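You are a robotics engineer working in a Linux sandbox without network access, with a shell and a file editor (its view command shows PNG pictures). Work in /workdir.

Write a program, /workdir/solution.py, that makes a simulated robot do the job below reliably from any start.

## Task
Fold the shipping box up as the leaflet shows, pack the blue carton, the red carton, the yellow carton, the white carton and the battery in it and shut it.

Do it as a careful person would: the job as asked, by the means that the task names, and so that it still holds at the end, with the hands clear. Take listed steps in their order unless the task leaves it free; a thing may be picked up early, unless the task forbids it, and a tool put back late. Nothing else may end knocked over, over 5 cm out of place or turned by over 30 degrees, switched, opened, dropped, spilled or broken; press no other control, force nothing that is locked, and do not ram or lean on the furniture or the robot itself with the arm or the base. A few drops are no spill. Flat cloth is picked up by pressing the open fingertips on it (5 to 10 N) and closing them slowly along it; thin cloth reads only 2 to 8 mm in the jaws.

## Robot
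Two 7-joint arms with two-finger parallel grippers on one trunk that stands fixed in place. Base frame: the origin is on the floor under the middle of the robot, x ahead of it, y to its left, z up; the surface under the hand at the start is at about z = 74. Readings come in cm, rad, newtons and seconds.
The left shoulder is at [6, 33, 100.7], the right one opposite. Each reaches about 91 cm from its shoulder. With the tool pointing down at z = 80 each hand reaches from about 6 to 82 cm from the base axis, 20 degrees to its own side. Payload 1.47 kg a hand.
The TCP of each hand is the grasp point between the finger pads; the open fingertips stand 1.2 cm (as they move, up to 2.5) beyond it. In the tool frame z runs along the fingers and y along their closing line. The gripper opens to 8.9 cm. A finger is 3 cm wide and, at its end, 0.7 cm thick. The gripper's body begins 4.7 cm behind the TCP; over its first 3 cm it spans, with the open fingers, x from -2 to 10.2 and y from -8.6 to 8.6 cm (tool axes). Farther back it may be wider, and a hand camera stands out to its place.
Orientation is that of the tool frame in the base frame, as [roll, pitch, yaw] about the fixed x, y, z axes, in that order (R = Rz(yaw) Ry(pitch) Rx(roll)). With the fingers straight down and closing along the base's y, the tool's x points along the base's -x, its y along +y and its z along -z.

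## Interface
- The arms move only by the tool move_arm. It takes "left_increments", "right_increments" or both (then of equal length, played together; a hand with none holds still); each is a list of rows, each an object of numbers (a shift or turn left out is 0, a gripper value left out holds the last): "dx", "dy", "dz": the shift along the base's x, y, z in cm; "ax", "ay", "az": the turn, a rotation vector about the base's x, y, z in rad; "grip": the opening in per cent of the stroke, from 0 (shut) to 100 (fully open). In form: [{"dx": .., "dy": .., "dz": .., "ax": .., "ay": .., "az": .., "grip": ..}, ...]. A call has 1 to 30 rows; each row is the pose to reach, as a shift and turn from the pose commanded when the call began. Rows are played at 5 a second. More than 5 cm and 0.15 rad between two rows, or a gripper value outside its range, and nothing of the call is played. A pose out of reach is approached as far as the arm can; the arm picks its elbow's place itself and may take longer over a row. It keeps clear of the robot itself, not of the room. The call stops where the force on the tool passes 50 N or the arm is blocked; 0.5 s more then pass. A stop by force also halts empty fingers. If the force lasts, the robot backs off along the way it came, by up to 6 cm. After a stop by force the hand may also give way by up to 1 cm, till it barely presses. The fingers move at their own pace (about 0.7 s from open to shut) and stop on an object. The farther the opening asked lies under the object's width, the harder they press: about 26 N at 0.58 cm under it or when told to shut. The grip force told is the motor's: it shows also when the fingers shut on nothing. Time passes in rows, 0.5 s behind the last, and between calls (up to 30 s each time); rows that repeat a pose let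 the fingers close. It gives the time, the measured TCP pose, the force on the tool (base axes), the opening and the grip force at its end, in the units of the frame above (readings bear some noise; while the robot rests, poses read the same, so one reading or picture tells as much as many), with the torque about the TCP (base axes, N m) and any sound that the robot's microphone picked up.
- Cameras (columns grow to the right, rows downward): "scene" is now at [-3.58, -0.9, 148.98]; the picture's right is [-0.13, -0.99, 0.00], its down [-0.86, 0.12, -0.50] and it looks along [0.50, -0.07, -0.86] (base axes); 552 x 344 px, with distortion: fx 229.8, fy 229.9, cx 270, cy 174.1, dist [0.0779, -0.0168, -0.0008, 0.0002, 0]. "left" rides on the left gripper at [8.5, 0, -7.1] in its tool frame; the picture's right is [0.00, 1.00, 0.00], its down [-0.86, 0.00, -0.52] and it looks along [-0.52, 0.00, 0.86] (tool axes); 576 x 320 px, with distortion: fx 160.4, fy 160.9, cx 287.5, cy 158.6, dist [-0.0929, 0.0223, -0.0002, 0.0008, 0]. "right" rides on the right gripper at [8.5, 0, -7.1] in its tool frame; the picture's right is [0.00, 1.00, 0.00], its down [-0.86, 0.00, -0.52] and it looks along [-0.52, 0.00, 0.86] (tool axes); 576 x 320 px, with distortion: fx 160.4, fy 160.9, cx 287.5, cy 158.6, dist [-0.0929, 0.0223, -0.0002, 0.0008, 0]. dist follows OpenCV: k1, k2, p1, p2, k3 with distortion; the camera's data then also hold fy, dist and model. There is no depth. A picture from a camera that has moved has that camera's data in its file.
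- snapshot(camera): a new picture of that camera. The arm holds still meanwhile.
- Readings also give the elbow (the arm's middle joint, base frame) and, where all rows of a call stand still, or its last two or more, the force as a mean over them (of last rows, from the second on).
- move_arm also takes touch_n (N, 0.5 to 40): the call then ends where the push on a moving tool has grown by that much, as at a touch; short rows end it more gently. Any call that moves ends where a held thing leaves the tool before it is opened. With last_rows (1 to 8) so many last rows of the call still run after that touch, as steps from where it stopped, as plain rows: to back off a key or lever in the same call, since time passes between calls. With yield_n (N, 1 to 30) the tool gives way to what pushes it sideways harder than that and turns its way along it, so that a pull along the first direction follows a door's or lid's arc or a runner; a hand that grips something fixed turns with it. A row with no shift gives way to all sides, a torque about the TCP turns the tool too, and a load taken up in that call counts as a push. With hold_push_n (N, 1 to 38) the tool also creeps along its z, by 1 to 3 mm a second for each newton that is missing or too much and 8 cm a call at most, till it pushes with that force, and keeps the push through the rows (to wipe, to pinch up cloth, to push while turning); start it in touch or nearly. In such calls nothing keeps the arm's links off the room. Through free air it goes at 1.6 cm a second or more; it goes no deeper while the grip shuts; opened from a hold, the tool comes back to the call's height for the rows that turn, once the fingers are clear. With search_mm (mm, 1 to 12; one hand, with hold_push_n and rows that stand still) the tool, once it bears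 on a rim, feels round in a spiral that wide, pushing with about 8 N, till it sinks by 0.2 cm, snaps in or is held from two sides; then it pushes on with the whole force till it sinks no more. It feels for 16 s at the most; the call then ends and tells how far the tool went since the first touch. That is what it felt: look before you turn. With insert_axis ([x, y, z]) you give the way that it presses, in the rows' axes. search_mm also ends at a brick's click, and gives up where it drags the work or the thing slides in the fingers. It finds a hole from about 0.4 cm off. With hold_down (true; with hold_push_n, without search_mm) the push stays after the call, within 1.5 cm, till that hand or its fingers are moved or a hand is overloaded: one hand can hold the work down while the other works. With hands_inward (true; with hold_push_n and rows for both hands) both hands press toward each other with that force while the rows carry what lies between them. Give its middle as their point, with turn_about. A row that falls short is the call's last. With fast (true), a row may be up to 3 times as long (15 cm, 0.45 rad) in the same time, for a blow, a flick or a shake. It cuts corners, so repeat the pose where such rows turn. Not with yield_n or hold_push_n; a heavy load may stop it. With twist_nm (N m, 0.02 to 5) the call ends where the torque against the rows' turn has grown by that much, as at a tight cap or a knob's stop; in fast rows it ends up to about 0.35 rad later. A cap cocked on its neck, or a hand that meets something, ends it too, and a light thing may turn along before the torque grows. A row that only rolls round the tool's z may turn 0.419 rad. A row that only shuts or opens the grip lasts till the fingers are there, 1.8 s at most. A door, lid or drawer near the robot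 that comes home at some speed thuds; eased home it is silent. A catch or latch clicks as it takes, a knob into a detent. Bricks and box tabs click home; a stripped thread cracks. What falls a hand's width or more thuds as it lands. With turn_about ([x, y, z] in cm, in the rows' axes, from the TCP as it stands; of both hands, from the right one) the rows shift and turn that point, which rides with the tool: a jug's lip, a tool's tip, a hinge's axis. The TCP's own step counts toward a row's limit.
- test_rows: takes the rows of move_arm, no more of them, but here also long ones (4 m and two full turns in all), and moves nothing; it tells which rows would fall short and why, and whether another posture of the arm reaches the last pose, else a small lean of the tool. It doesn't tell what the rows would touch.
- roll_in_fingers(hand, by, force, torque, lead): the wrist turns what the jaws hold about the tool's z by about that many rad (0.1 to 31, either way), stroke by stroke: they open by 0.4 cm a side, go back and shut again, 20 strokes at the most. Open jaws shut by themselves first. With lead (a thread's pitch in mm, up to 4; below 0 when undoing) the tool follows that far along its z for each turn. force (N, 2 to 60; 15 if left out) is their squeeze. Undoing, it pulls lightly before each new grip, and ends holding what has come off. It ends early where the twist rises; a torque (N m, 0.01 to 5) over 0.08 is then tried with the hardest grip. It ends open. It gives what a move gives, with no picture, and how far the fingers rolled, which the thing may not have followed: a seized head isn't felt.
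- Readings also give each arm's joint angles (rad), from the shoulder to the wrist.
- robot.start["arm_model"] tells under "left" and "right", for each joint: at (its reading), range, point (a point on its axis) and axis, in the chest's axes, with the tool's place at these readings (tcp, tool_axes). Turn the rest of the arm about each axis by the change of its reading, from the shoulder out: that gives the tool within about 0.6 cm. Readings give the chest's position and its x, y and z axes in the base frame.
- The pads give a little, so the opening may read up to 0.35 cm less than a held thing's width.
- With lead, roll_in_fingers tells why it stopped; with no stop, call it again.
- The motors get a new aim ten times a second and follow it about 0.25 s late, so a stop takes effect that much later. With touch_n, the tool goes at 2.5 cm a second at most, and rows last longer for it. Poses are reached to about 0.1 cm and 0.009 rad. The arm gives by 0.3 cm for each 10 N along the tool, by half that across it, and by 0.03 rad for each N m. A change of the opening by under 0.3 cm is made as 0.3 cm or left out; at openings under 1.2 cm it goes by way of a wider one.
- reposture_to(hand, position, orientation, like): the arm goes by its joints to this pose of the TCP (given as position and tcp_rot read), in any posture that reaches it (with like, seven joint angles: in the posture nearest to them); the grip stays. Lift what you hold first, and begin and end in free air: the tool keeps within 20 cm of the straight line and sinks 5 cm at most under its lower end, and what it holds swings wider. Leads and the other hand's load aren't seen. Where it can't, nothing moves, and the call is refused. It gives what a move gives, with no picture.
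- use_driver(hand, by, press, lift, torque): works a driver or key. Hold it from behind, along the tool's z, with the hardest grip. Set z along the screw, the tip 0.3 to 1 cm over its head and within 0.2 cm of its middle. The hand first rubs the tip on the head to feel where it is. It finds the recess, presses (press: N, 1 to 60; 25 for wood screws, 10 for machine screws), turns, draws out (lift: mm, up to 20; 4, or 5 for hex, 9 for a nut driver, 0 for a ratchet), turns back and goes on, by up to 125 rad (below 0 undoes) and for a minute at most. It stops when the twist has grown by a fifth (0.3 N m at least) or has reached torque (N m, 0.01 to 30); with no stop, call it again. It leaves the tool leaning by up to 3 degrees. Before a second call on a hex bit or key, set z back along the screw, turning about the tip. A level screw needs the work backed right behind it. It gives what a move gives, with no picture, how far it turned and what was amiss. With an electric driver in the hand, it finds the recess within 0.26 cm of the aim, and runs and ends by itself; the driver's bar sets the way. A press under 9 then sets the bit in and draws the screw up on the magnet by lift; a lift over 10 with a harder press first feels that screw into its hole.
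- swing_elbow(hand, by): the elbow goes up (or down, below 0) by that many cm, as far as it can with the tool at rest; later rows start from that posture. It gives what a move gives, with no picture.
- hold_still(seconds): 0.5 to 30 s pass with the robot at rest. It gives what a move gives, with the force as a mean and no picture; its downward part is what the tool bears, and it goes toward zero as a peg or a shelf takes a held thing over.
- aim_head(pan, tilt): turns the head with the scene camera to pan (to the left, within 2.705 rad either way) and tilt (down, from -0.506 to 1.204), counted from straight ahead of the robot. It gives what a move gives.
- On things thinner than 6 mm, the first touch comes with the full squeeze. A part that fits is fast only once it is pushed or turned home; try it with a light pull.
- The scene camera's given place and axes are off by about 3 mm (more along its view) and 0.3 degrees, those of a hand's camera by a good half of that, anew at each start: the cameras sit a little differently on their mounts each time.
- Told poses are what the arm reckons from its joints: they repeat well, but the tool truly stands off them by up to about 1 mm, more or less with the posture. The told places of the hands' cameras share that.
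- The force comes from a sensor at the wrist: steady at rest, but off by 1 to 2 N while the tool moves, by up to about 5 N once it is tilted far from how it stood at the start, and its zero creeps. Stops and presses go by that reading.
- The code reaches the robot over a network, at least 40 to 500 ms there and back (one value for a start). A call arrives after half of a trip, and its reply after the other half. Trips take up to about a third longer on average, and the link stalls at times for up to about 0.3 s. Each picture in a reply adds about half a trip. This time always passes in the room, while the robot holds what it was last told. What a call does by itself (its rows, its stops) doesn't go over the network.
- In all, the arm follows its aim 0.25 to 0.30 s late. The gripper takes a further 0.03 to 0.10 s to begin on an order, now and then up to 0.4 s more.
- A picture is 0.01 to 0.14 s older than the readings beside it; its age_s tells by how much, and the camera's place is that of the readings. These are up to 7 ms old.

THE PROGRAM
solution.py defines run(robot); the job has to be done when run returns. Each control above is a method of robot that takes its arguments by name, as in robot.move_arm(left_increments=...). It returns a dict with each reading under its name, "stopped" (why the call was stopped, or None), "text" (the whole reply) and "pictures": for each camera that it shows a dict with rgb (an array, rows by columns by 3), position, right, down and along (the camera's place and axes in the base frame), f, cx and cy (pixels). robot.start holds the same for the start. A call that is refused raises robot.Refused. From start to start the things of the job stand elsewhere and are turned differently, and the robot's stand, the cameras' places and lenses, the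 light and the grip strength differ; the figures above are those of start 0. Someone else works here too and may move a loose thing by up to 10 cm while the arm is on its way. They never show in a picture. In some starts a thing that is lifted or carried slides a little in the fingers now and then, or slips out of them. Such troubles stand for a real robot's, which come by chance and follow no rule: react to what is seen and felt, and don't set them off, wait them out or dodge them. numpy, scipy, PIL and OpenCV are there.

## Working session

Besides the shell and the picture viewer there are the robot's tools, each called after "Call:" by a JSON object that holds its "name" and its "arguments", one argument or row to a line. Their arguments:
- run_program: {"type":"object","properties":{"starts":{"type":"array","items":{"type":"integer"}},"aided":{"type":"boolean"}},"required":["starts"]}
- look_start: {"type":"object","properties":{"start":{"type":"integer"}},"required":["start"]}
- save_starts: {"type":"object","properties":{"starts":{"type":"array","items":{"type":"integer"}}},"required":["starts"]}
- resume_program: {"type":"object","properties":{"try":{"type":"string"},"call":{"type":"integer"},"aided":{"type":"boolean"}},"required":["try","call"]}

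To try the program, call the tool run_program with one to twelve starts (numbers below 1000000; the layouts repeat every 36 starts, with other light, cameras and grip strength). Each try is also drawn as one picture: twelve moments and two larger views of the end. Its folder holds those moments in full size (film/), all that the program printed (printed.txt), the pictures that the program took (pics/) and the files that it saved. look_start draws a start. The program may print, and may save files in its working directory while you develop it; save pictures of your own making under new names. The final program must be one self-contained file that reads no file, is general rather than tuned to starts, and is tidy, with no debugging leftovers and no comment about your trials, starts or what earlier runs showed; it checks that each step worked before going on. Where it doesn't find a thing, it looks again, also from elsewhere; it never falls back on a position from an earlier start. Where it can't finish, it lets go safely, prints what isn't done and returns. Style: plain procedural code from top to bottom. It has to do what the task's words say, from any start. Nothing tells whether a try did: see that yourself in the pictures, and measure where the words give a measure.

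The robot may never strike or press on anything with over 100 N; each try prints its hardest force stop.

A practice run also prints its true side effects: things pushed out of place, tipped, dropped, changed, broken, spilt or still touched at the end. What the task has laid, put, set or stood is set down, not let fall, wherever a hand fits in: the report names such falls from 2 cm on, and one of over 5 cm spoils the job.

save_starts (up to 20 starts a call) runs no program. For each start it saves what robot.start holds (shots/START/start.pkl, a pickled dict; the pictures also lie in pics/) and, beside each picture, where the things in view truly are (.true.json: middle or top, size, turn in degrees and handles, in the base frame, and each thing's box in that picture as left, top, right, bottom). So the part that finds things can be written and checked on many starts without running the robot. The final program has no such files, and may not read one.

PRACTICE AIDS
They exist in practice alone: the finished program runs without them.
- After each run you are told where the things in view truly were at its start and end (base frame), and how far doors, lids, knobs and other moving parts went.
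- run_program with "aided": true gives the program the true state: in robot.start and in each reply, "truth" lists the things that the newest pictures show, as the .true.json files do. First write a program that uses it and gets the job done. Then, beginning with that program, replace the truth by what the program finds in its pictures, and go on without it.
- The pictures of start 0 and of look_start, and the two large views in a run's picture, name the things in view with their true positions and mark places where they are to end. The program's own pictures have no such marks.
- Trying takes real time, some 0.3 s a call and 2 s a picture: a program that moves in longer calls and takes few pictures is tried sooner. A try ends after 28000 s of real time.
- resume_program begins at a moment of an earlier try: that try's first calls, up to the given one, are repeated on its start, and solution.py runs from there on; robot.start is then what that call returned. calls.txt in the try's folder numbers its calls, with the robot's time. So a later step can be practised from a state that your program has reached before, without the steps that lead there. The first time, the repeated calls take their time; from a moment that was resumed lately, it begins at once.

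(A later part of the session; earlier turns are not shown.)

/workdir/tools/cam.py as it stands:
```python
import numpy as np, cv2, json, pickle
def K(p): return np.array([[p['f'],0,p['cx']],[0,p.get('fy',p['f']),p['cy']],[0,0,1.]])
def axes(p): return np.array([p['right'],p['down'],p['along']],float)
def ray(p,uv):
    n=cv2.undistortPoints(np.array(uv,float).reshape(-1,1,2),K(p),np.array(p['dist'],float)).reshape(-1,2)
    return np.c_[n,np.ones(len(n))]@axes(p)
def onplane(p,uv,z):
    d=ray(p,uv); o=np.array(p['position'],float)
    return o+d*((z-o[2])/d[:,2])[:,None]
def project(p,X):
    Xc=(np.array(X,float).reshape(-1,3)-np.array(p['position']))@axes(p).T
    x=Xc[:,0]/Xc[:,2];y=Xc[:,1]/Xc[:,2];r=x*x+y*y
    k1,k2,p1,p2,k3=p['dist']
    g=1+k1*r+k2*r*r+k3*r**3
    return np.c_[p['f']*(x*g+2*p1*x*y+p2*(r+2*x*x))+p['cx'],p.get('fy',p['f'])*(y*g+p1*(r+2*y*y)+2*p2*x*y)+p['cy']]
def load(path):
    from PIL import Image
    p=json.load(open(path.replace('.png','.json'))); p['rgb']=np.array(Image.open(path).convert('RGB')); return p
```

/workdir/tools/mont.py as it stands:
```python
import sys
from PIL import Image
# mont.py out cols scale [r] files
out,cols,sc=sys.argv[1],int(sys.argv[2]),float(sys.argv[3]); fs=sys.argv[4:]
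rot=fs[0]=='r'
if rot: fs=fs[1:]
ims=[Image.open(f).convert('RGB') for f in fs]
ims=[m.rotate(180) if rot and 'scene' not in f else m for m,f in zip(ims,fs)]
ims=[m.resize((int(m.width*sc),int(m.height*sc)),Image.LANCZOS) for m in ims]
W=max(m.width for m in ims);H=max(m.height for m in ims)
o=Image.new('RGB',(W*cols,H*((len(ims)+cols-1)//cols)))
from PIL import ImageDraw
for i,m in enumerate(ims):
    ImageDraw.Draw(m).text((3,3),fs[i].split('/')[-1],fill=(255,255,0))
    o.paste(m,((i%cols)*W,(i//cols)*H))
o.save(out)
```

Call:
{"name": "run_program", "arguments": {
  "starts": [0]
}}

```text
start 0: the program ran to its end; ended at 96 s after 76 calls; force stops 0; side effects: none; picture: runs/005_start0/film.png
truly, at the start (base frame, cm): shipping box middle [49.6, -0.7, 74.1], turned -110.0 degrees; carton middle [34.0, -27.5, 75.0], turned 50.0 degrees; shipping box inside top [49.8, -0.8, 74.3], turned -110.0 degrees; carton middle [34.1, 25.7, 75.0], turned 94.0 degrees; carton middle [39.5, -17.0, 74.9], turned -122.0 degrees; carton middle [69.1, 29.6, 75.0], turned 41.0 degrees; battery middle [63.7, 18.6, 74.8], turned -58.0 degrees; shipping box left front ear middle [44.4, 13.5, 74.1], turned to -0.0 degrees (shut 90.0, open 0.0); shipping box left side middle [53.6, 10.2, 74.1], turned to 0.0 degrees (shut 90.0, open 0.0); polish bottle middle [39.2, 37.0, 78.4], turned -90.0 degrees; shipping box right side middle [45.7, -11.6, 74.1], turned to 0.0 degrees (shut 90.0, open 0.0); shipping box right front ear middle [36.5, -8.3, 74.1], turned to -0.0 degrees (shut 90.0, open 0.0); shipping box right back ear middle [54.6, -14.8, 74.1], turned to 0.0 degrees (shut 90.0, open 0.0); shipping box left back ear middle [62.5, 6.9, 74.1],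 turned to 0.0 degrees (shut 90.0, open 0.0); duster middle [54.8, 41.1, 76.0], its own corners [[48.4, 48.3, 76.8], [53.5, 40.3, 74.1], [51.8, 35.9, 75.9], [60.0, 49.0, 74.1]], 26% lying open; shipping box front wall middle [40.6, 2.6, 74.1], turned to -0.0 degrees (shut 90.0, open 0.0)
truly, at the end (base frame, cm): shipping box middle [49.7, -0.7, 74.1], turned -110.0 degrees; carton middle [34.0, -27.5, 75.0], turned 50.0 degrees; shipping box inside top [49.8, -0.7, 74.3], turned -110.0 degrees; carton middle [34.1, 25.7, 75.0], turned 94.0 degrees; carton middle [39.5, -17.0, 74.9], turned -122.0 degrees; carton middle [69.1, 29.6, 75.0], turned 41.0 degrees; battery middle [63.7, 18.6, 74.8], turned -58.0 degrees; shipping box front wall middle [40.7, 2.6, 74.2], turned to -0.0 degrees (shut 90.0, open 0.0); shipping box back wall middle [58.7, -3.9, 74.2], turned to 0.0 degrees (shut 90.0, open 0.0); shipping box right side middle [45.7, -11.5, 74.2], turned to 0.0 degrees (shut 90.0, open 0.0); shipping box left side middle [53.6, 10.2, 74.2], turned to 0.0 degrees (shut 90.0, open 0.0); shipping box wall top middle [38.1, 3.5, 74.2], turned to -0.0 degrees (shut 90.0, open 0.0); shipping box inner wall middle [35.6, 4.5, 74.2], turned to -0.0 degrees (shut 90.0, open 0.0); shipping box right back ear middle [54.7, -14.8, 74.2], turned to 0.0 degrees (shut 90.0, open 0.0); shipping box left back ear middle [62.6, 7.0, 74.2], turned to 0.0 degrees (shut 90.0, open 0.0); shipping box right front ear middle [36.6, -8.2, 74.2], turned to -0.0 degrees (shut 90.0, open 0.0)
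truly, parts that move: shipping box left front ear turns from 90 (shut) to 0 (open) degrees: -0 at the start, -0 to -0 on the way, -0 at the end; shipping box left side turns from 90 (shut) to 0 (open) degrees: 0 at the start, 0 to 0 on the way, 0 at the end; shipping box right side turns from 90 (shut) to 0 (open) degrees: 0 at the start, 0 to 0 on the way, 0 at the end; shipping box right front ear turns from 90 (shut) to 0 (open) degrees: -0 at the start, -0 to -0 on the way, -0 at the end; shipping box right back ear turns from 90 (shut) to 0 (open) degrees: 0 at the start, 0 to 0 on the way, 0 at the end; shipping box left back ear turns from 90 (shut) to 0 (open) degrees: 0 at the start, 0 to 0 on the way, 0 at the end; shipping box front wall turns from 90 (shut) to 0 (open) degrees: -0 at the start, -0 to -0 on the way, -0 at the end; shipping box lid turns from 90 (shut) to 0 (open) degrees: -0 at the start, -0 to -0 on the way, -0 at the end
STOP stopped in row 19 (right hand): the force on the tool changed by as much as was asked; the commanded pose now lies on the row's line, as far along as the tool got
100 [49.63, -0.64, 75.57] [-0.2, 0.3, 0.1] 8.88
STOP stopped in row 14 (right hand): the force on the tool changed by as much as was asked; the commanded pose now lies on the row's line, as far along as the tool got
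75 [49.58, -0.72, 76.27] [-0.2, 0.0, -0.1] 6.72
STOP stopped in row 11 (right hand): the force on the tool changed by as much as was asked; the commanded pose now lies on the row's line, as far along as the tool got
50 [49.61, -0.69, 76.71] [-0.6, -0.4, 0.2] 4.4
STOP stopped in row 10 (right hand): the force on the tool changed by as much as was asked; the commanded pose now lies on the row's line, as far along as the tool got
25 [49.64, -0.67, 76.84] [0.0, -0.1, 0.1] 2.2
STOP stopped in row 11 (right hand): the force on the tool changed by as much as was asked; the commanded pose now lies on the row's line, as far along as the tool got
10 [49.59, -0.74, 76.86] [0.0, 0.1, 0.2] 0.92
STOP stopped in row 11 (right hand): the force on the tool changed by as much as was asked; the commanded pose now lies on the row's line, as far along as the tool got
0 [49.64, -0.69, 76.77] [0.2, 0.3, 0.2] 0.0
t: 94.5
left_position: [40.01, 39.98, 104.97]
left_tcp_rot: [3.14, -0.004, -3.14]
left_force: [-0.4, 0.0, 0.4]
left_ft_torque: [0.01, -0.05, 0.0]
left_finger_gap: 8.88
left_gripper_force: 0.0
left_joint angles: [1.108, -0.885, -0.869, 2.182, -0.634, 1.62, -2.709]
left_elbow: [0.39, 53.2, 121.91]
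right_position: [49.64, -0.69, 76.77]
right_tcp_rot: [3.141, 0.001, 2.789]
right_force: [0.2, 0.3, 0.2]
right_ft_torque: [-0.02, 0.01, 0.0]
right_finger_gap: 0.0
right_gripper_force: 20.5
right_joint angles: [0.648, 0.527, -0.01, 1.941, 0.007, 0.672, -2.155]
right_elbow: [21.39, -21.4, 123.41]
right joints allow a turn about the tool's z of: [5.934, -1.571]
chest position: [0.0, -0.01, 100.7]
chest axes: [[1.0, 0.0, 0.0], [0.0, 1.0, 0.0], [0.0, 0.0, 1.0]]
head pan, tilt: [-0.134, 1.044]
stopped in row 11 (right hand): the force on the tool changed by as much as was asked; the commanded pose now lies on the row's line, as far along as the tool got
```

```bash
cd /workdir; cat > tools/leaf.py <<'E'
import sys,glob; sys.path.insert(0,'tools')
from cam import *
from PIL import Image
fs=sorted(glob.glob('runs/005_start0/pics/*right.png'))[1:]
TL=np.array([97.9,14.4,100.8]);TR=np.array([92.8,-27.1,100.6]);BL=np.array([83.0,16.2,74.6])
W,H=1890,1340
u,v=np.meshgrid(np.linspace(0,1,W),np.linspace(0,1,H))
P=TL+u[...,None]*(TR-TL)+v[...,None]*(BL-TL)
out=np.zeros((H,W,3),np.uint8)
for i,f in enumerate(fs[:12]):
    p=load(f); uv=project(p,P.reshape(-1,3)).reshape(H,W,2).astype(np.float32)
    im=cv2.remap(p['rgb'],uv[...,0],uv[...,1],cv2.INTER_CUBIC)
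    r,c=divmod(i,4)
    vs=[0,0.39,0.69,1.01];us=[0,0.26,0.5,0.74,1.01]
    m=(v>=vs[r])&(v<vs[r+1])&(u>=us[c])&(u<us[c+1])
    out[m]=im[m]
Image.fromarray(out).save('view/a.png')
# blank
c=np.array([49.65,-0.7,74.3]);a=np.radians(-20);B=np.array([[np.cos(a),-np.sin(a),0],[np.sin(a),np.cos(a),0],[0,0,1]])
sc=30
U,V=np.meshgrid(np.arange(31*sc,-20*sc,-1)/sc,np.arange(16*sc,-16*sc,-1)/sc,indexing='ij')
P=c+np.stack([U,V,0*U],-1)@B.T
out=np.zeros(U.shape+(3,),np.uint8)
cs=[(u,v) for u in (22,14,6,-4,-14) for v in (-9,9)]
D=np.array([np.hypot(U-u-2,V-v) for u,v in cs]); best=D.argmin(0)
for i,f in enumerate(fs[12:22]):
    p=load(f); uv=project(p,P.reshape(-1,3)).reshape(U.shape+(2,)).astype(np.float32)
    im=cv2.remap(p['rgb'],uv[...,0],uv[...,1],cv2.INTER_CUBIC); out[best==i]=im[best==i]
for k in range(-20,31):
    cv2.line(out,(0,(31-k)*sc),(8 if k%5 else 30,(31-k)*sc),(255,255,255),1)
    if k%5==0: cv2.putText(out,str(k),(30,(31-k)*sc),0,0.5,(255,255,255))
for k in range(-15,16):
    cv2.line(out,((16-k)*sc,0),((16-k)*sc,8 if k%5 else 30),(255,255,255),1)
Image.fromarray(out).save('view/b.png')
E
python3 tools/leaf.py; python3 tools/mont.py view/c.png 2 1.5 r $(ls runs/005_start0/pics/*right.png | tail -6)
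```

```text
(no output)
```

View /workdir/view/a.png

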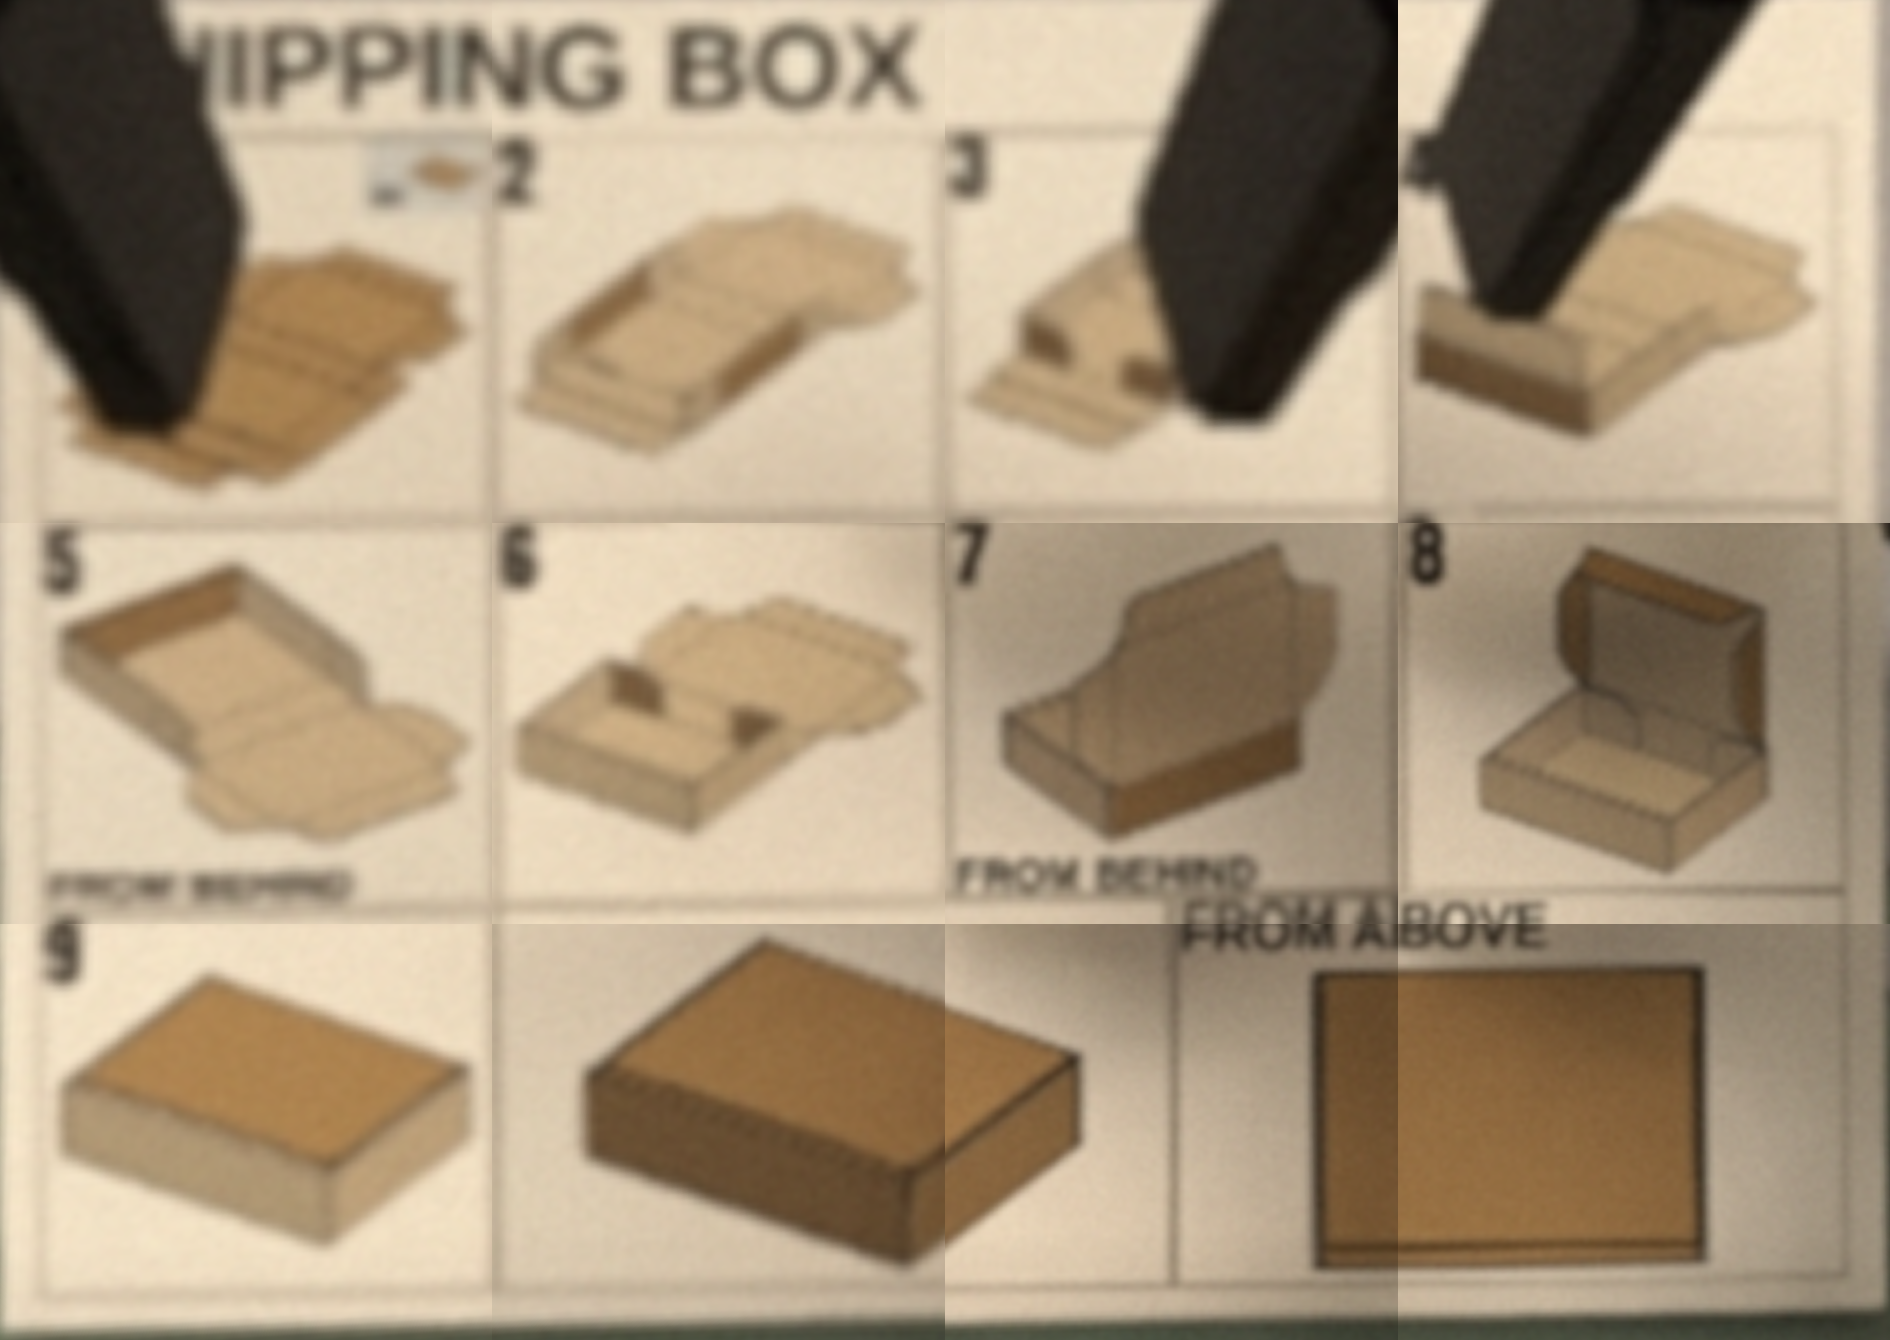

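View /workdir/view/b.png

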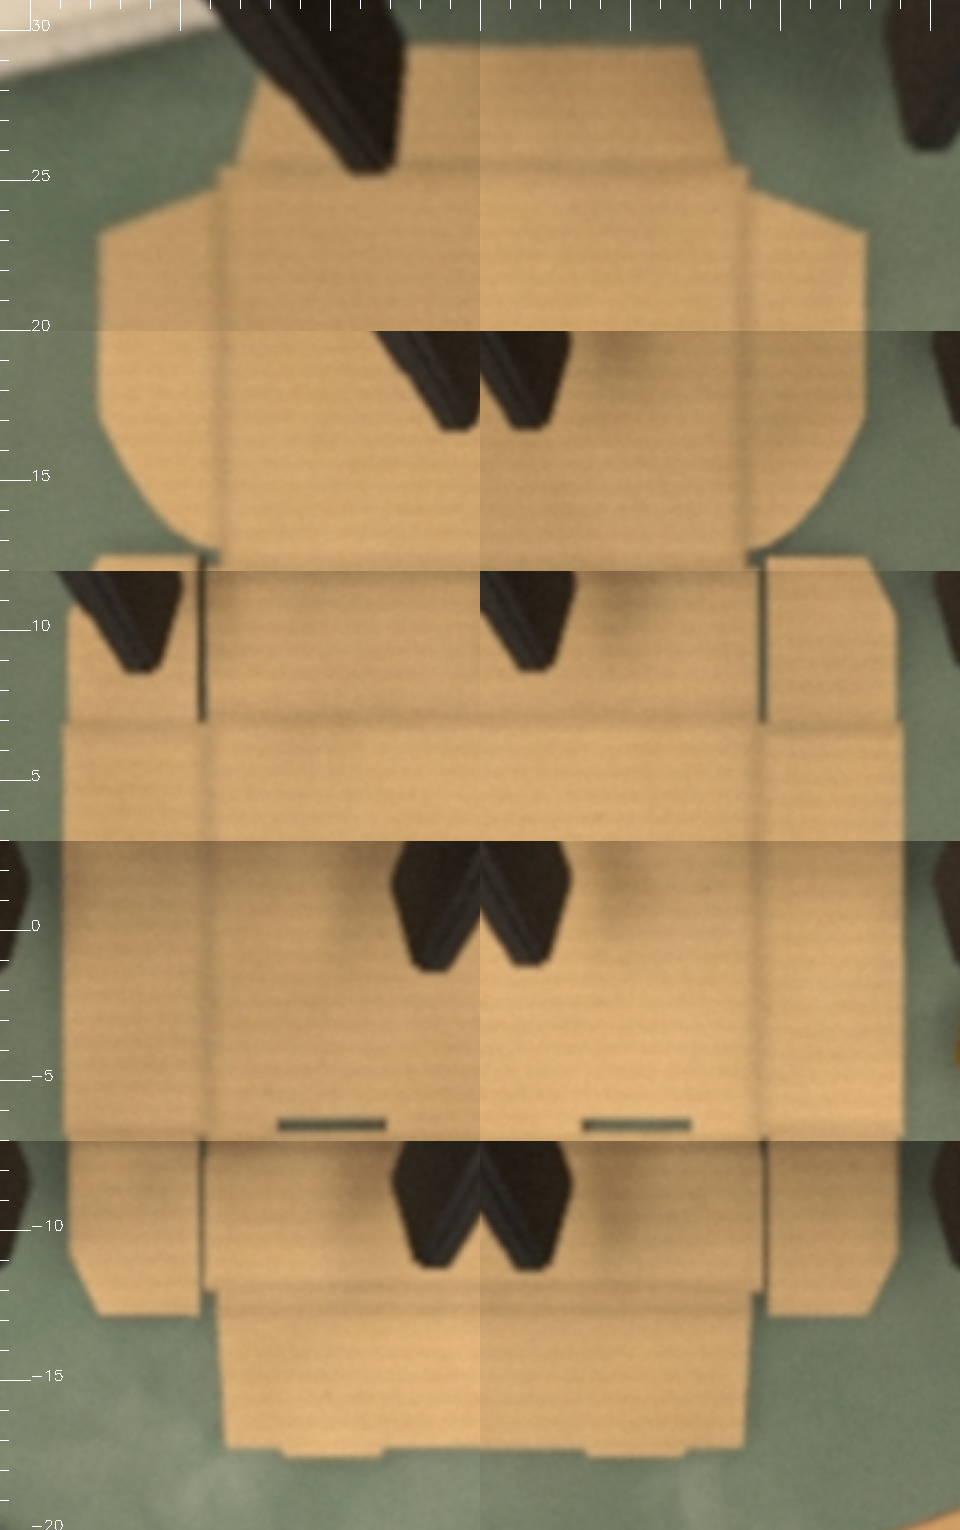

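View /workdir/view/c.png

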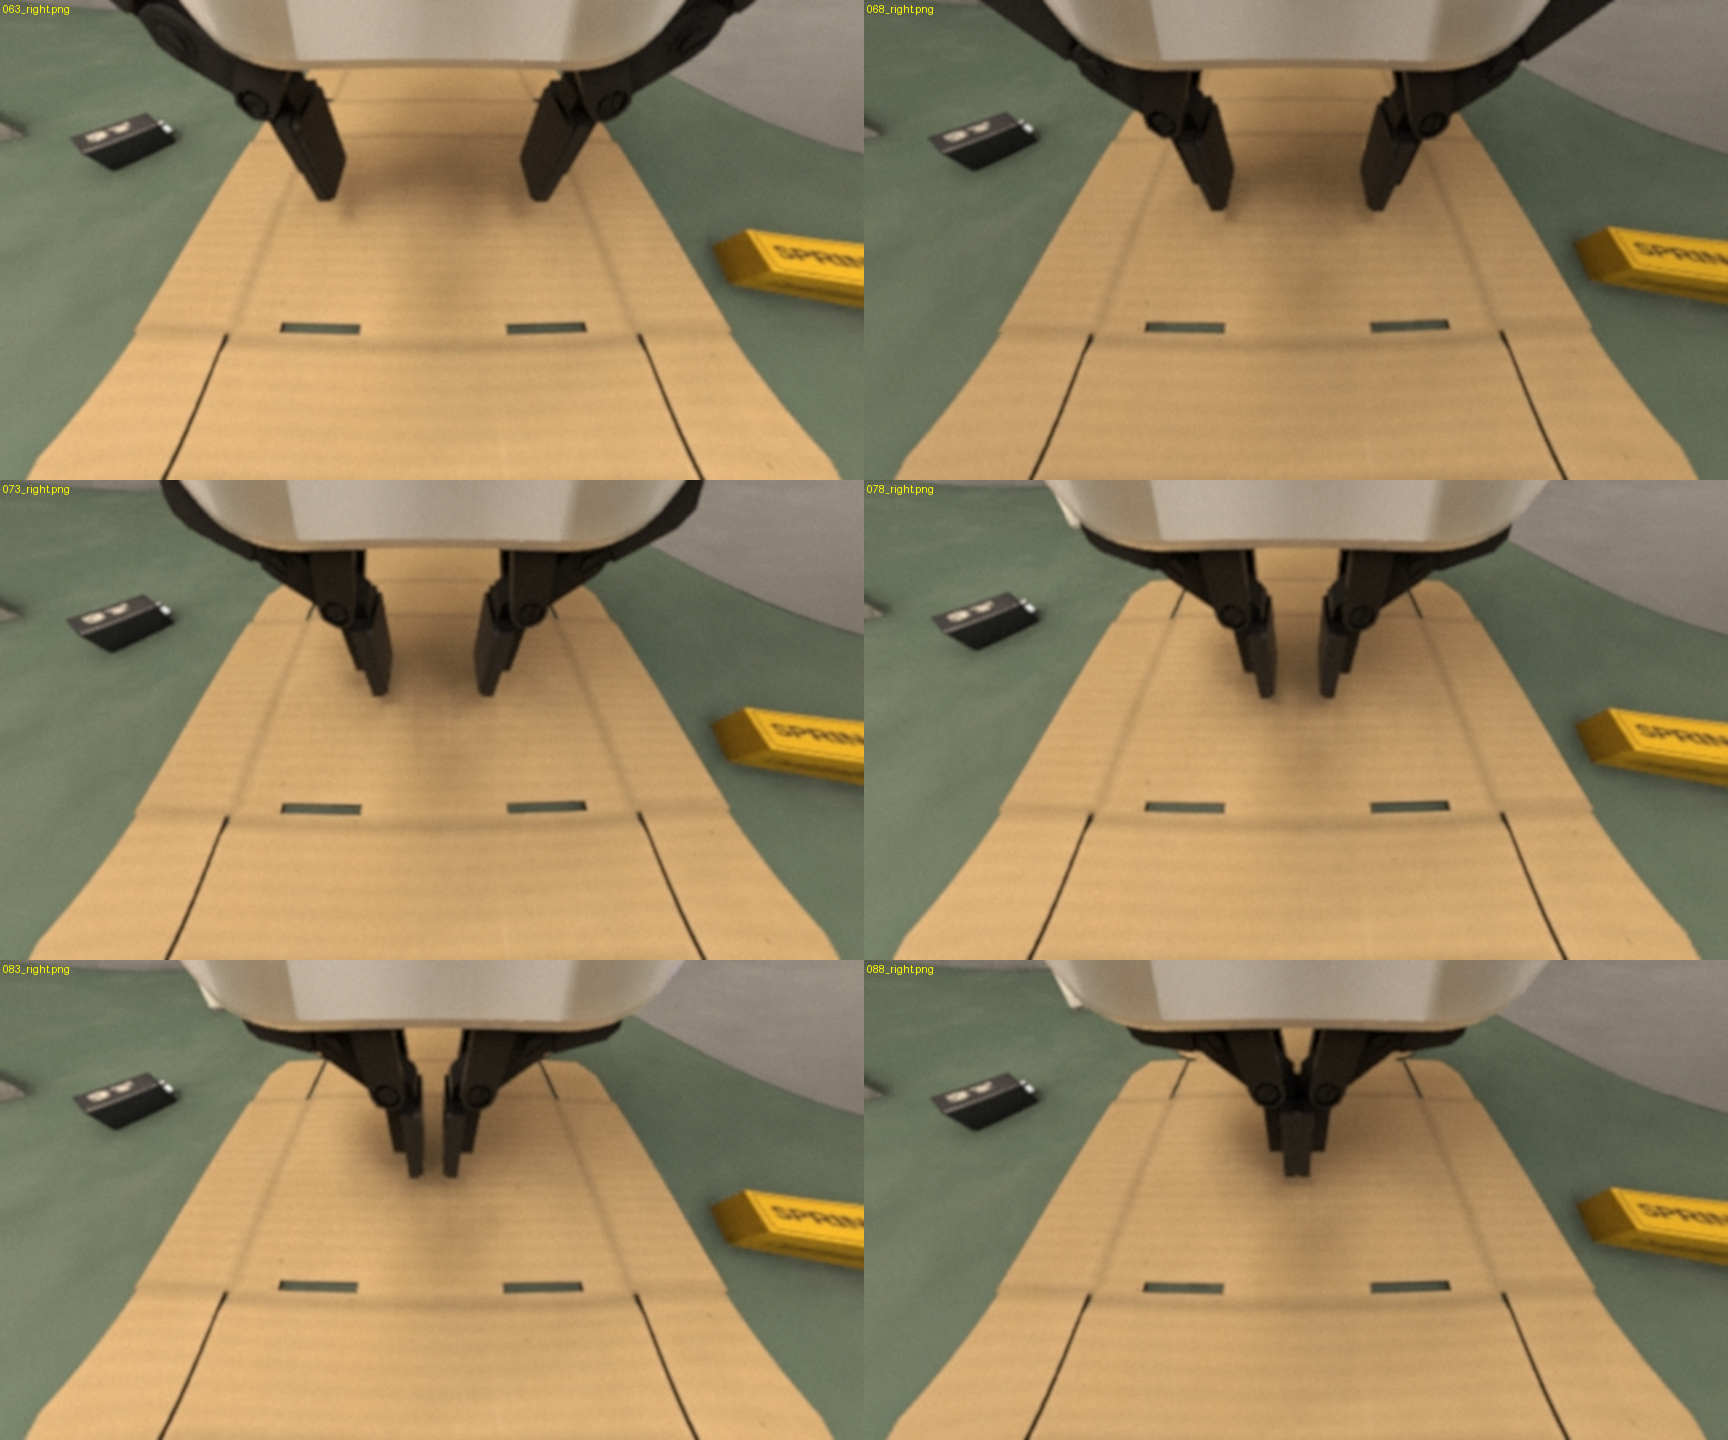

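```bash
cd /workdir; cat > lib1.py <<'E'
import numpy as np, cv2
from scipy.spatial.transform import Rotation as Rot
DOWN=np.array([[-1.,0,0],[0,1,0],[0,0,-1]])
def rx(a): return Rot.from_rotvec([np.radians(a),0,0]).as_matrix()
def ry(a): return Rot.from_rotvec([0,np.radians(a),0]).as_matrix()
def rz(a): return Rot.from_rotvec([0,0,np.radians(a)]).as_matrix()
def sind(a): return np.sin(np.radians(a))
def cosd(a): return np.cos(np.radians(a))
S={'cmd':{},'grip':{}}
np.set_printoptions(precision=2,suppress=True,linewidth=200)
HANDS=('left','right')
def begin(robot):
    S['robot']=robot; S['r']=robot.start
    for h in HANDS:
        S['cmd'][h]=pose(h); S['grip'][h]=min(100,max(0,S['r'][h+'_finger_gap']/8.88*100))
def setbox(c,yaw): S['c']=np.array([c[0],c[1],74.]); S['B']=rz(yaw)
def pose(h):
    r=S['r']; return np.array(r[h+'_position'],float),Rot.from_euler('xyz',r[h+'_tcp_rot']).as_matrix()
def reach(g): return np.interp(g,[0,10,25,50,75,100],[2.48,2.53,2.52,2.38,1.95,1.25])
def tip(p,R,g=0,off=(0,0,0)):
    """box-frame pose of a fingertip point -> base TCP pose"""
    Rw=S['B']@R@DOWN
    return S['c']+S['B']@np.array(p,float)-Rw@(np.array(off,float)+[0,0,reach(g)]),Rw,g
def where(h,off=(0,0,0)):
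    p,R=pose(h); g=S['r'][h+'_finger_gap']/8.88*100
    return S['B'].T@(p+R@(np.array(off,float)+[0,0,reach(g)])-S['c'])
def force(h): return S['B'].T@np.array(S['r'][h+'_force'])
def move(left=None,right=None,step=4.0,astep=0.14,**kw):
    paths={h:(w if isinstance(w,list) else [w]) for h,w in (('left',left),('right',right)) if w is not None}
    m=max(len(w) for w in paths.values())
    last={h:S['cmd'][h]+(S['grip'][h],) for h in paths}
    seq={h:[] for h in paths}
    for i in range(m):
        n=1;seg={}
        for h,w in paths.items():
            p,R,g=w[min(i,len(w)-1)]; p0,R0,g0=last[h]
            d=np.array(p,float)-p0; r=Rot.from_matrix(R@R0.T).as_rotvec()
            n=int(max(n,np.ceil(np.linalg.norm(d)/step),np.ceil(np.linalg.norm(r)/astep)))
            seg[h]=(p0,R0,g0,d,r,g); last[h]=(np.array(p,float),R,g)
        for h,(p0,R0,g0,d,r,g) in seg.items():
            seq[h]+=[(p0+d*k/n,Rot.from_rotvec(r*k/n).as_matrix()@R0,g0+(g-g0)*k/n) for k in range(1,n+1)]
    N=len(next(iter(seq.values())));i=0
    while i<N:
        j=i;args={h+'_increments':[] for h in seq}
        while j<N and j-i<30:
            rv={h:Rot.from_matrix(seq[h][j][1]@S['cmd'][h][1].T).as_rotvec() for h in seq}
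            if max(np.linalg.norm(v) for v in rv.values())>2.8: break
            for h in seq:
                row=dict(zip(['dx','dy','dz','ax','ay','az'],map(float,np.r_[seq[h][j][0]-S['cmd'][h][0],rv[h]])))
                row['grip']=float(np.clip(seq[h][j][2],0,100)); args[h+'_increments'].append(row)
            j+=1
        r=S['r']=S['robot'].move_arm(**args,**kw); S['n']=S.get('n',0)+1
        for h in seq:
            S['grip'][h]=seq[h][j-1][2]
            p,R=pose(h)
            if r['stopped'] or 'hold_push_n' in kw or np.linalg.norm(p-seq[h][j-1][0])>0.8:
                if not r['stopped'] and 'hold_push_n' not in kw: print('   short',h,p-seq[h][j-1][0],r['text'].split('\n')[-1][:200])
                f=np.array(r[h+'_force']); S['cmd'][h]=(p-0.015*f-0.015*R[:,2]*(R[:,2]@f),R)
            else: S['cmd'][h]=seq[h][j-1][:2]
        for l in r['text'].split('\n'):
            if 'sound' in l or 'heard' in l or 'click' in l: print('   SOUND',l)
        if r['stopped']:
            if 'as much as was asked' not in r['stopped']: print('   STOP',r['stopped'][:200])
            return r
        i=j
    return r
ANG={}
def look(cam='scene',tag=''):
    r=S['robot'].snapshot(camera=cam); out=[]
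    T=r.get('truth',[])
    if isinstance(T,dict): T=T.get('things',T)
    for t in T:
        if 'now' in t: ANG[t['name'][13:]]=t['now']; out.append('%s=%.0f'%(''.join(w[0] for w in t['name'][13:].split()) if 'flap' not in t['name'] else 'flap',t['now']))
        if t['name']=='shipping box':
            S['true']=(t['centre'],t['yaw']+90); out.insert(0,'box%s %.0f tilt %s'%(t['centre'],t['yaw']+90,t['tilt']))
    print('  [%s] %s:'%(cam,tag),' '.join(out)); return r
def rep(h,tag=''): print('  ',tag,h,'tip',where(h),'F',force(h),'gap',S['r'][h+'_finger_gap'],'t',S['r']['t'])
E
cat lib1.py > solution.py; cat >> solution.py <<'E'
def run(robot):
    begin(robot); setbox((49.65,-0.7),-20)
    print(type(robot.start['truth']),str(robot.start['truth'])[:300])
    RL=rx(-30)
    move(left=tip((0,4,6),RL),right=tip((0,-16,8),rx(20)))
    move(left=tip((0,4,0.8),RL))
    move(left=tip((0,4,0),RL),step=0.2,touch_n=4); rep('left')
    p,R=S['cmd']['left']; move(left=(p-[0,0,0.4],R,0)); rep('left')
    RR=rx(10); off=(0,0.7,0)
    move(right=tip((0,-15.0,1),RR,0,off))
    move(right=tip((0,-15.0,0),RR,0,off),step=0.1,touch_n=2); rep('right'); z=where('right',off)[2]; print('z',z)
    z+=0.03
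    move(right=tip((0,-15.0,z),RR,0,off)); rep('right')
    for v in (-14.3,-14.1,-14.0,-13.9,-13.8):
        move(right=tip((0,v,z),RR,0,off)); print(v,where('right',off),force('right'),force('left'))
    look('right')
    for a in (5,10,20,35):
        r=4.65
        move(right=tip((0,-9.15-r*cosd(a),z+r*sind(a)),RR,0,off),step=0.2); print(a,where('right',off),force('right'),force('left'))
        look('right')
    look('scene')
E
```

```text
(no output)
```

Call:
{"name": "run_program", "arguments": {
  "starts": [0],
  "aided": true
}}

```text
start 0: the program ran to its end; ended at 24 s after 22 calls; force stops 0; side effects: order box is still touched; picture: runs/006_start0/film.png
truly, at the start (base frame, cm): shipping box middle [49.6, -0.7, 74.1], turned -110.0 degrees; carton middle [34.0, -27.5, 75.0], turned 50.0 degrees; shipping box inside top [49.8, -0.8, 74.3], turned -110.0 degrees; carton middle [34.1, 25.7, 75.0], turned 94.0 degrees; carton middle [39.5, -17.0, 74.9], turned -122.0 degrees; carton middle [69.1, 29.6, 75.0], turned 41.0 degrees; battery middle [63.7, 18.6, 74.8], turned -58.0 degrees; shipping box left front ear middle [44.4, 13.5, 74.1], turned to -0.0 degrees (shut 90.0, open 0.0); shipping box left side middle [53.6, 10.2, 74.1], turned to 0.0 degrees (shut 90.0, open 0.0); polish bottle middle [39.2, 37.0, 78.4], turned -90.0 degrees; shipping box right side middle [45.7, -11.6, 74.1], turned to 0.0 degrees (shut 90.0, open 0.0); shipping box right front ear middle [36.5, -8.3, 74.1], turned to -0.0 degrees (shut 90.0, open 0.0); shipping box right back ear middle [54.6, -14.8, 74.1], turned to 0.0 degrees (shut 90.0, open 0.0); shipping box left back ear middle [62.5, 6.9, 74.1], turned to 0.0 degrees (shut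 90.0, open 0.0); duster middle [54.8, 41.1, 76.0], its own corners [[48.4, 48.3, 76.8], [53.5, 40.3, 74.1], [51.8, 35.9, 75.9], [60.0, 49.0, 74.1]], 26% lying open; shipping box front wall middle [40.6, 2.6, 74.1], turned to -0.0 degrees (shut 90.0, open 0.0)
truly, at the end (base frame, cm): shipping box middle [49.7, -0.7, 74.1], turned -110.0 degrees; carton middle [34.0, -27.5, 75.0], turned 50.0 degrees; shipping box inside top [49.8, -0.8, 74.3], turned -110.0 degrees; carton middle [34.1, 25.7, 75.0], turned 94.0 degrees; carton middle [39.5, -17.0, 74.9], turned -122.0 degrees; carton middle [69.1, 29.6, 75.0], turned 41.0 degrees; battery middle [63.7, 18.6, 74.8], turned -58.0 degrees; shipping box right side middle [45.7, -11.6, 74.1], turned to 0.0 degrees (shut 90.0, open 0.0); shipping box left side middle [53.6, 10.1, 74.1], turned to 0.0 degrees (shut 90.0, open 0.0); shipping box right back ear middle [54.7, -14.8, 74.1], turned to 0.0 degrees (shut 90.0, open 0.0); shipping box back wall middle [58.7, -4.0, 74.1], turned to 0.0 degrees (shut 90.0, open 0.0); shipping box front wall middle [40.7, 2.5, 74.1], turned to 0.0 degrees (shut 90.0, open 0.0); shipping box right front ear middle [36.6, -8.3, 74.2], turned to -0.0 degrees (shut 90.0, open 0.0); shipping box left back ear middle [62.6, 6.9, 74.1], turned to 0.0 degrees (shut 90.0, open 0.0); shipping box left front ear middle [44.4, 13.4, 74.2], turned to 0.0 degrees (shut 90.0, open 0.0); shipping box wall top middle [38.1, 3.5, 74.2], turned to -0.0 degrees (shut 90.0, open 0.0)
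truly, parts that move: shipping box left front ear turns from 90 (shut) to 0 (open) degrees: -0 at the start, -0 to -0 on the way, 0 at the end; shipping box left side turns from 90 (shut) to 0 (open) degrees: 0 at the start, 0 to 0 on the way, 0 at the end; shipping box right side turns from 90 (shut) to 0 (open) degrees: 0 at the start, 0 to 0 on the way, 0 at the end; shipping box right front ear turns from 90 (shut) to 0 (open) degrees: -0 at the start, -0 to -0 on the way, -0 at the end; shipping box right back ear turns from 90 (shut) to 0 (open) degrees: 0 at the start, 0 to 0 on the way, 0 at the end; shipping box left back ear turns from 90 (shut) to 0 (open) degrees: 0 at the start, 0 to 0 on the way, 0 at the end; shipping box front wall turns from 90 (shut) to 0 (open) degrees: -0 at the start, -0 to -0 on the way, 0 at the end; shipping box back wall turns from 90 (shut) to 0 (open) degrees: -0 at the start, -0 to -0 on the way, 0 at the end
<class 'list'> [{'name': 'shipping box', 'centre': [49.6, -0.7, 74.1], 'size': [18.3, 14.3, 0.3], 'yaw': -110.0, 'tilt': 0, 'foot_top_z': [74.0, 74.3]}, {'name': 'carton', 'centre': [34.0, -27.5, 75.0], 'size': [8.8, 3.0, 2.1], 'yaw': 50.0, 'tilt': 0, 'foot_top_z': [74.0, 76.1]}, {'name': 'shipping box inside', 't
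    left tip [0.01 4.03 0.41] F [-0.41 -0.04  1.2 ] gap 0.0 t 4.8
    left tip [0.02 4.   0.36] F [-2.66  1.16  7.4 ] gap 0.0 t 5.8
    right tip [  0.08 -15.72  -0.1 ] F [0.32 0.01 0.  ] gap 0.0 t 9.8
z 0.01595203933791822
    right tip [  0.06 -15.72  -0.09] F [ 0.25  0.2  -0.2 ] gap 0.0 t 10.8
-14.3 [ -0.03 -14.35   0.02] [-0.06 -0.13  0.  ] [-2.08  0.73  7.2 ]
-14.1 [  0.05 -14.14   0.01] [ 0.   0.  -0.3] [-2.08  0.73  7.3 ]
-14.0 [ -0.01 -14.02   0.01] [ 0.16 -0.15 -0.1 ] [-1.73  0.65  7.2 ]
-13.9 [ -0.01 -14.02   0.01] [-0.03  0.09  0.  ] [-1.85  0.71  7.  ]
-13.8 [ -0.01 -13.92   0.03] [ 0.06  0.13 -0.4 ] [-1.89  0.8   7.  ]
  [right] : box[49.7, -0.7, 74.1] -20 tilt 0 rs=0 ls=0 rbe=0 rfe=-0 bw=0 fw=0 lbe=0 lfe=0 wt=-0
5 [  0.03 -13.8    0.51] [ 0.45 -0.37  0.3 ] [-1.34  0.47  6.7 ]
  [right] : box[49.7, -0.7, 74.1] -20 tilt 0 rs=0 ls=0 rbe=0 rfe=-0 bw=0 fw=0 lbe=0 lfe=0 wt=-0
10 [ -0.01 -13.81   0.84] [ 0.13 -0.06 -0.2 ] [-1.6   0.59  7.2 ]
  [right] : box[49.7, -0.7, 74.1] -20 tilt 0 rs=0 ls=0 rbe=0 rfe=-0 bw=0 fw=0 lbe=0 lfe=0 wt=-0
20 [ -0.01 -13.57   1.7 ] [ 0.2  -0.25 -0.5 ] [-1.47  0.53  6.9 ]
  [right] : box[49.7, -0.7, 74.1] -20 tilt 0 rs=0 ls=0 rbe=0 bw=0 rfe=-0 fw=0 lbe=0 lfe=0 wt=-0
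35 [  0.04 -12.97   2.74] [ 0.09  0.35 -0.3 ] [-1.85  0.71  7.1 ]
  [right] : box[49.7, -0.7, 74.1] -20 tilt 0 rs=0 ls=0 rbe=0 bw=0 fw=0 rfe=-0 lbe=0 lfe=0 wt=-0
  [scene] : box[49.7, -0.7, 74.1] -20 tilt 0 rs=0 ls=0 rbe=0 bw=0 fw=0 rfe=-0 lbe=0 lfe=0 wt=-0
```

```bash
cd /workdir; cat lib1.py > solution.py; cat >> solution.py <<'E'
def run(robot):
    begin(robot); setbox((49.65,-0.7),-20)
    RL=rx(-30)
    move(left=tip((0,4,6),RL),right=tip((0,-16,8),rx(20)))
    move(left=tip((0,4,0.8),RL))
    move(left=tip((0,4,0),RL),step=0.2,touch_n=4); rep('left')
    p,R=S['cmd']['left']; move(left=(p-[0,0,0.5],R,0)); rep('left')
    RR=rx(10); off=(0,0.6,0)
    move(right=tip((0,-15.0,1),RR,0,off))
    for z in (0.3,0.2,0.1,0,-0.1,-0.2):
        move(right=tip((0,-15.0,z),RR,0,off)); print(z,where('right',off),force('right'),force('left'))
    z=0.1
    move(right=tip((0,-15.0,z),RR,0,off)); rep('right')
    for v in (-14.1,-14.0,-13.9,-13.8,-13.7,-13.6,-13.5):
        move(right=tip((0,v,z),RR,0,off)); print(v,where('right',off),force('right'),force('left'))
        if force('right')[1]<-2: break
    look('right')
    r=-9.15-v
    for a in (5,10,20,35):
        move(right=tip((0,-9.15-r*cosd(a),z+r*sind(a)),RR,0,off),step=0.2); print(a,where('right',off),force('right'),force('left'))
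        look('right')
    look('scene')
E
```

```text
(no output)
```

Call:
{"name": "run_program", "arguments": {
  "starts": [0],
  "aided": true
}}

```text
start 0: the program ran to its end; ended at 29 s after 29 calls; force stops 0; side effects: order box is still touched; picture: runs/007_start0/film.png
truly, at the start (base frame, cm): shipping box middle [49.6, -0.7, 74.1], turned -110.0 degrees; carton middle [34.0, -27.5, 75.0], turned 50.0 degrees; shipping box inside top [49.8, -0.8, 74.3], turned -110.0 degrees; carton middle [34.1, 25.7, 75.0], turned 94.0 degrees; carton middle [39.5, -17.0, 74.9], turned -122.0 degrees; carton middle [69.1, 29.6, 75.0], turned 41.0 degrees; battery middle [63.7, 18.6, 74.8], turned -58.0 degrees; shipping box left front ear middle [44.4, 13.5, 74.1], turned to -0.0 degrees (shut 90.0, open 0.0); shipping box left side middle [53.6, 10.2, 74.1], turned to 0.0 degrees (shut 90.0, open 0.0); polish bottle middle [39.2, 37.0, 78.4], turned -90.0 degrees; shipping box right side middle [45.7, -11.6, 74.1], turned to 0.0 degrees (shut 90.0, open 0.0); shipping box right front ear middle [36.5, -8.3, 74.1], turned to -0.0 degrees (shut 90.0, open 0.0); shipping box right back ear middle [54.6, -14.8, 74.1], turned to 0.0 degrees (shut 90.0, open 0.0); shipping box left back ear middle [62.5, 6.9, 74.1], turned to 0.0 degrees (shut 90.0, open 0.0); duster middle [54.8, 41.1, 76.0], its own corners [[48.4, 48.3, 76.8], [53.5, 40.3, 74.1], [51.8, 35.9, 75.9], [60.0, 49.0, 74.1]], 26% lying open; shipping box front wall middle [40.6, 2.6, 74.1], turned to -0.0 degrees (shut 90.0, open 0.0)
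truly, at the end (base frame, cm): shipping box middle [49.7, -0.8, 74.1], turned -110.0 degrees; carton middle [34.0, -27.5, 75.0], turned 50.0 degrees; shipping box inside top [49.8, -0.8, 74.3], turned -110.0 degrees; carton middle [34.1, 25.7, 75.0], turned 94.0 degrees; carton middle [39.5, -17.0, 74.9], turned -122.0 degrees; carton middle [69.1, 29.6, 75.0], turned 41.0 degrees; battery middle [63.7, 18.6, 74.8], turned -58.0 degrees; shipping box right side middle [45.7, -11.6, 74.1], turned to 0.0 degrees (shut 90.0, open 0.0); shipping box left side middle [53.6, 10.1, 74.1], turned to 0.0 degrees (shut 90.0, open 0.0); shipping box right back ear middle [54.7, -14.9, 74.2], turned to 0.0 degrees (shut 90.0, open 0.0); shipping box back wall middle [58.7, -4.0, 74.1], turned to 0.0 degrees (shut 90.0, open 0.0); shipping box right front ear middle [36.6, -8.3, 74.2], turned to 0.0 degrees (shut 90.0, open 0.0); shipping box front wall middle [40.7, 2.5, 74.1], turned to 0.0 degrees (shut 90.0, open 0.0); shipping box left back ear middle [62.6, 6.8, 74.1], turned to 0.0 degrees (shut 90.0, open 0.0); shipping box left front ear middle [44.5, 13.4, 74.2], turned to 0.0 degrees (shut 90.0, open 0.0); shipping box wall top middle [38.1, 3.4, 74.2], turned to -0.0 degrees (shut 90.0, open 0.0)
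truly, parts that move: shipping box left front ear turns from 90 (shut) to 0 (open) degrees: -0 at the start, -0 to -0 on the way, 0 at the end; shipping box left side turns from 90 (shut) to 0 (open) degrees: 0 at the start, 0 to 0 on the way, 0 at the end; shipping box right side turns from 90 (shut) to 0 (open) degrees: 0 at the start, 0 to 0 on the way, 0 at the end; shipping box right front ear turns from 90 (shut) to 0 (open) degrees: -0 at the start, -0 to -0 on the way, 0 at the end; shipping box right back ear turns from 90 (shut) to 0 (open) degrees: 0 at the start, 0 to 0 on the way, 0 at the end; shipping box left back ear turns from 90 (shut) to 0 (open) degrees: 0 at the start, 0 to 0 on the way, 0 at the end; shipping box front wall turns from 90 (shut) to 0 (open) degrees: -0 at the start, -0 to -0 on the way, 0 at the end; shipping box back wall turns from 90 (shut) to 0 (open) degrees: -0 at the start, -0 to -0 on the way, 0 at the end
    left tip [0.01 4.03 0.41] F [-0.41 -0.04  1.2 ] gap 0.0 t 4.8
    left tip [0.04 3.99 0.34] F [-3.2   1.49  9.1 ] gap 0.0 t 5.8
0.3 [ -0.06 -15.03   0.3 ] [ 0.16 -0.15  0.1 ] [-2.94  1.06  8.9 ]
0.2 [  0.06 -15.03   0.22] [-0.06 -0.13  0.2 ] [-2.85  1.09  8.7 ]
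0.1 [  0.04 -15.05   0.12] [ 0.25  0.2  -0.1 ] [-2.72  1.03  8.9 ]
0 [ -0.01 -15.01  -0.  ] [ 0.03 -0.09 -0.2 ] [-2.72  1.03  9.  ]
-0.1 [  0.   -15.02  -0.03] [ 0.26 -0.44  1.8 ] [-2.68  0.94  8.7 ]
-0.2 [  0.   -15.02  -0.04] [-0.78 -1.67  6.  ] [-2.5   1.01  8.7 ]
    right tip [ -0.02 -15.62  -0.04] F [ 0.22 -0.03  0.1 ] gap 0.0 t 13.8
-14.1 [  0.03 -14.17   0.09] [0.18 0.38 0.  ] [-2.53  1.1   8.6 ]
-14.0 [ -0.02 -14.06   0.11] [ 0.03 -0.09  0.  ] [-2.4   1.04  8.5 ]
-13.9 [ -0.04 -13.98   0.11] [ 0.22 -0.03  0.1 ] [-2.24  0.89  8.8 ]
-13.8 [  0.05 -13.86   0.1 ] [-0.09 -0.03  0.1 ] [-2.65  0.85  8.6 ]
-13.7 [  0.01 -13.74   0.14] [-0.12 -0.26  0.1 ] [-2.59  0.97  8.7 ]
-13.6 [ -0.02 -13.67   0.14] [ 0.23 -0.34  0.6 ] [-2.43  0.82  8.7 ]
-13.5 [ -0.05 -13.58   0.16] [ 0.09 -0.82  0.6 ] [-2.43  0.82  8.5 ]
  [right] : box[49.7, -0.8, 74.1] -20 tilt 0 rs=-0 ls=0 rbe=0 rfe=0 bw=0 fw=0 lbe=0 lfe=0 wt=-0
5 [ -0.04 -13.55   0.42] [ 0.12  0.26 -0.2 ] [-2.39  0.73  8.7 ]
  [right] : box[49.7, -0.8, 74.1] -20 tilt 0 rs=0 ls=0 rbe=0 rfe=0 bw=0 fw=0 lbe=0 lfe=0 wt=-0
10 [  0.01 -13.51   0.88] [ 0.   0.  -0.2] [-2.2   0.79  8.6 ]
  [right] : box[49.7, -0.8, 74.1] -20 tilt 0 rs=0 ls=0 rbe=0 rfe=0 bw=0 fw=0 lbe=0 lfe=0 wt=-0
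20 [  0.05 -13.37   1.56] [-0.07  0.19 -0.3 ] [-2.05  0.96  8.8 ]
  [right] : box[49.7, -0.8, 74.1] -20 tilt 0 rs=0 ls=0 rbe=0 rfe=0 bw=0 fw=0 lbe=0 lfe=0 wt=-0
35 [  0.02 -12.78   2.57] [ 0.29 -0.21 -0.1 ] [-2.11  0.83  8.6 ]
  [right] : box[49.7, -0.8, 74.1] -20 tilt 0 rs=0 ls=0 rbe=0 bw=0 rfe=0 fw=0 lbe=0 lfe=0 wt=-0
  [scene] : box[49.7, -0.8, 74.1] -20 tilt 0 rs=0 ls=0 rbe=0 bw=0 rfe=0 fw=0 lbe=0 lfe=0 wt=-0
```

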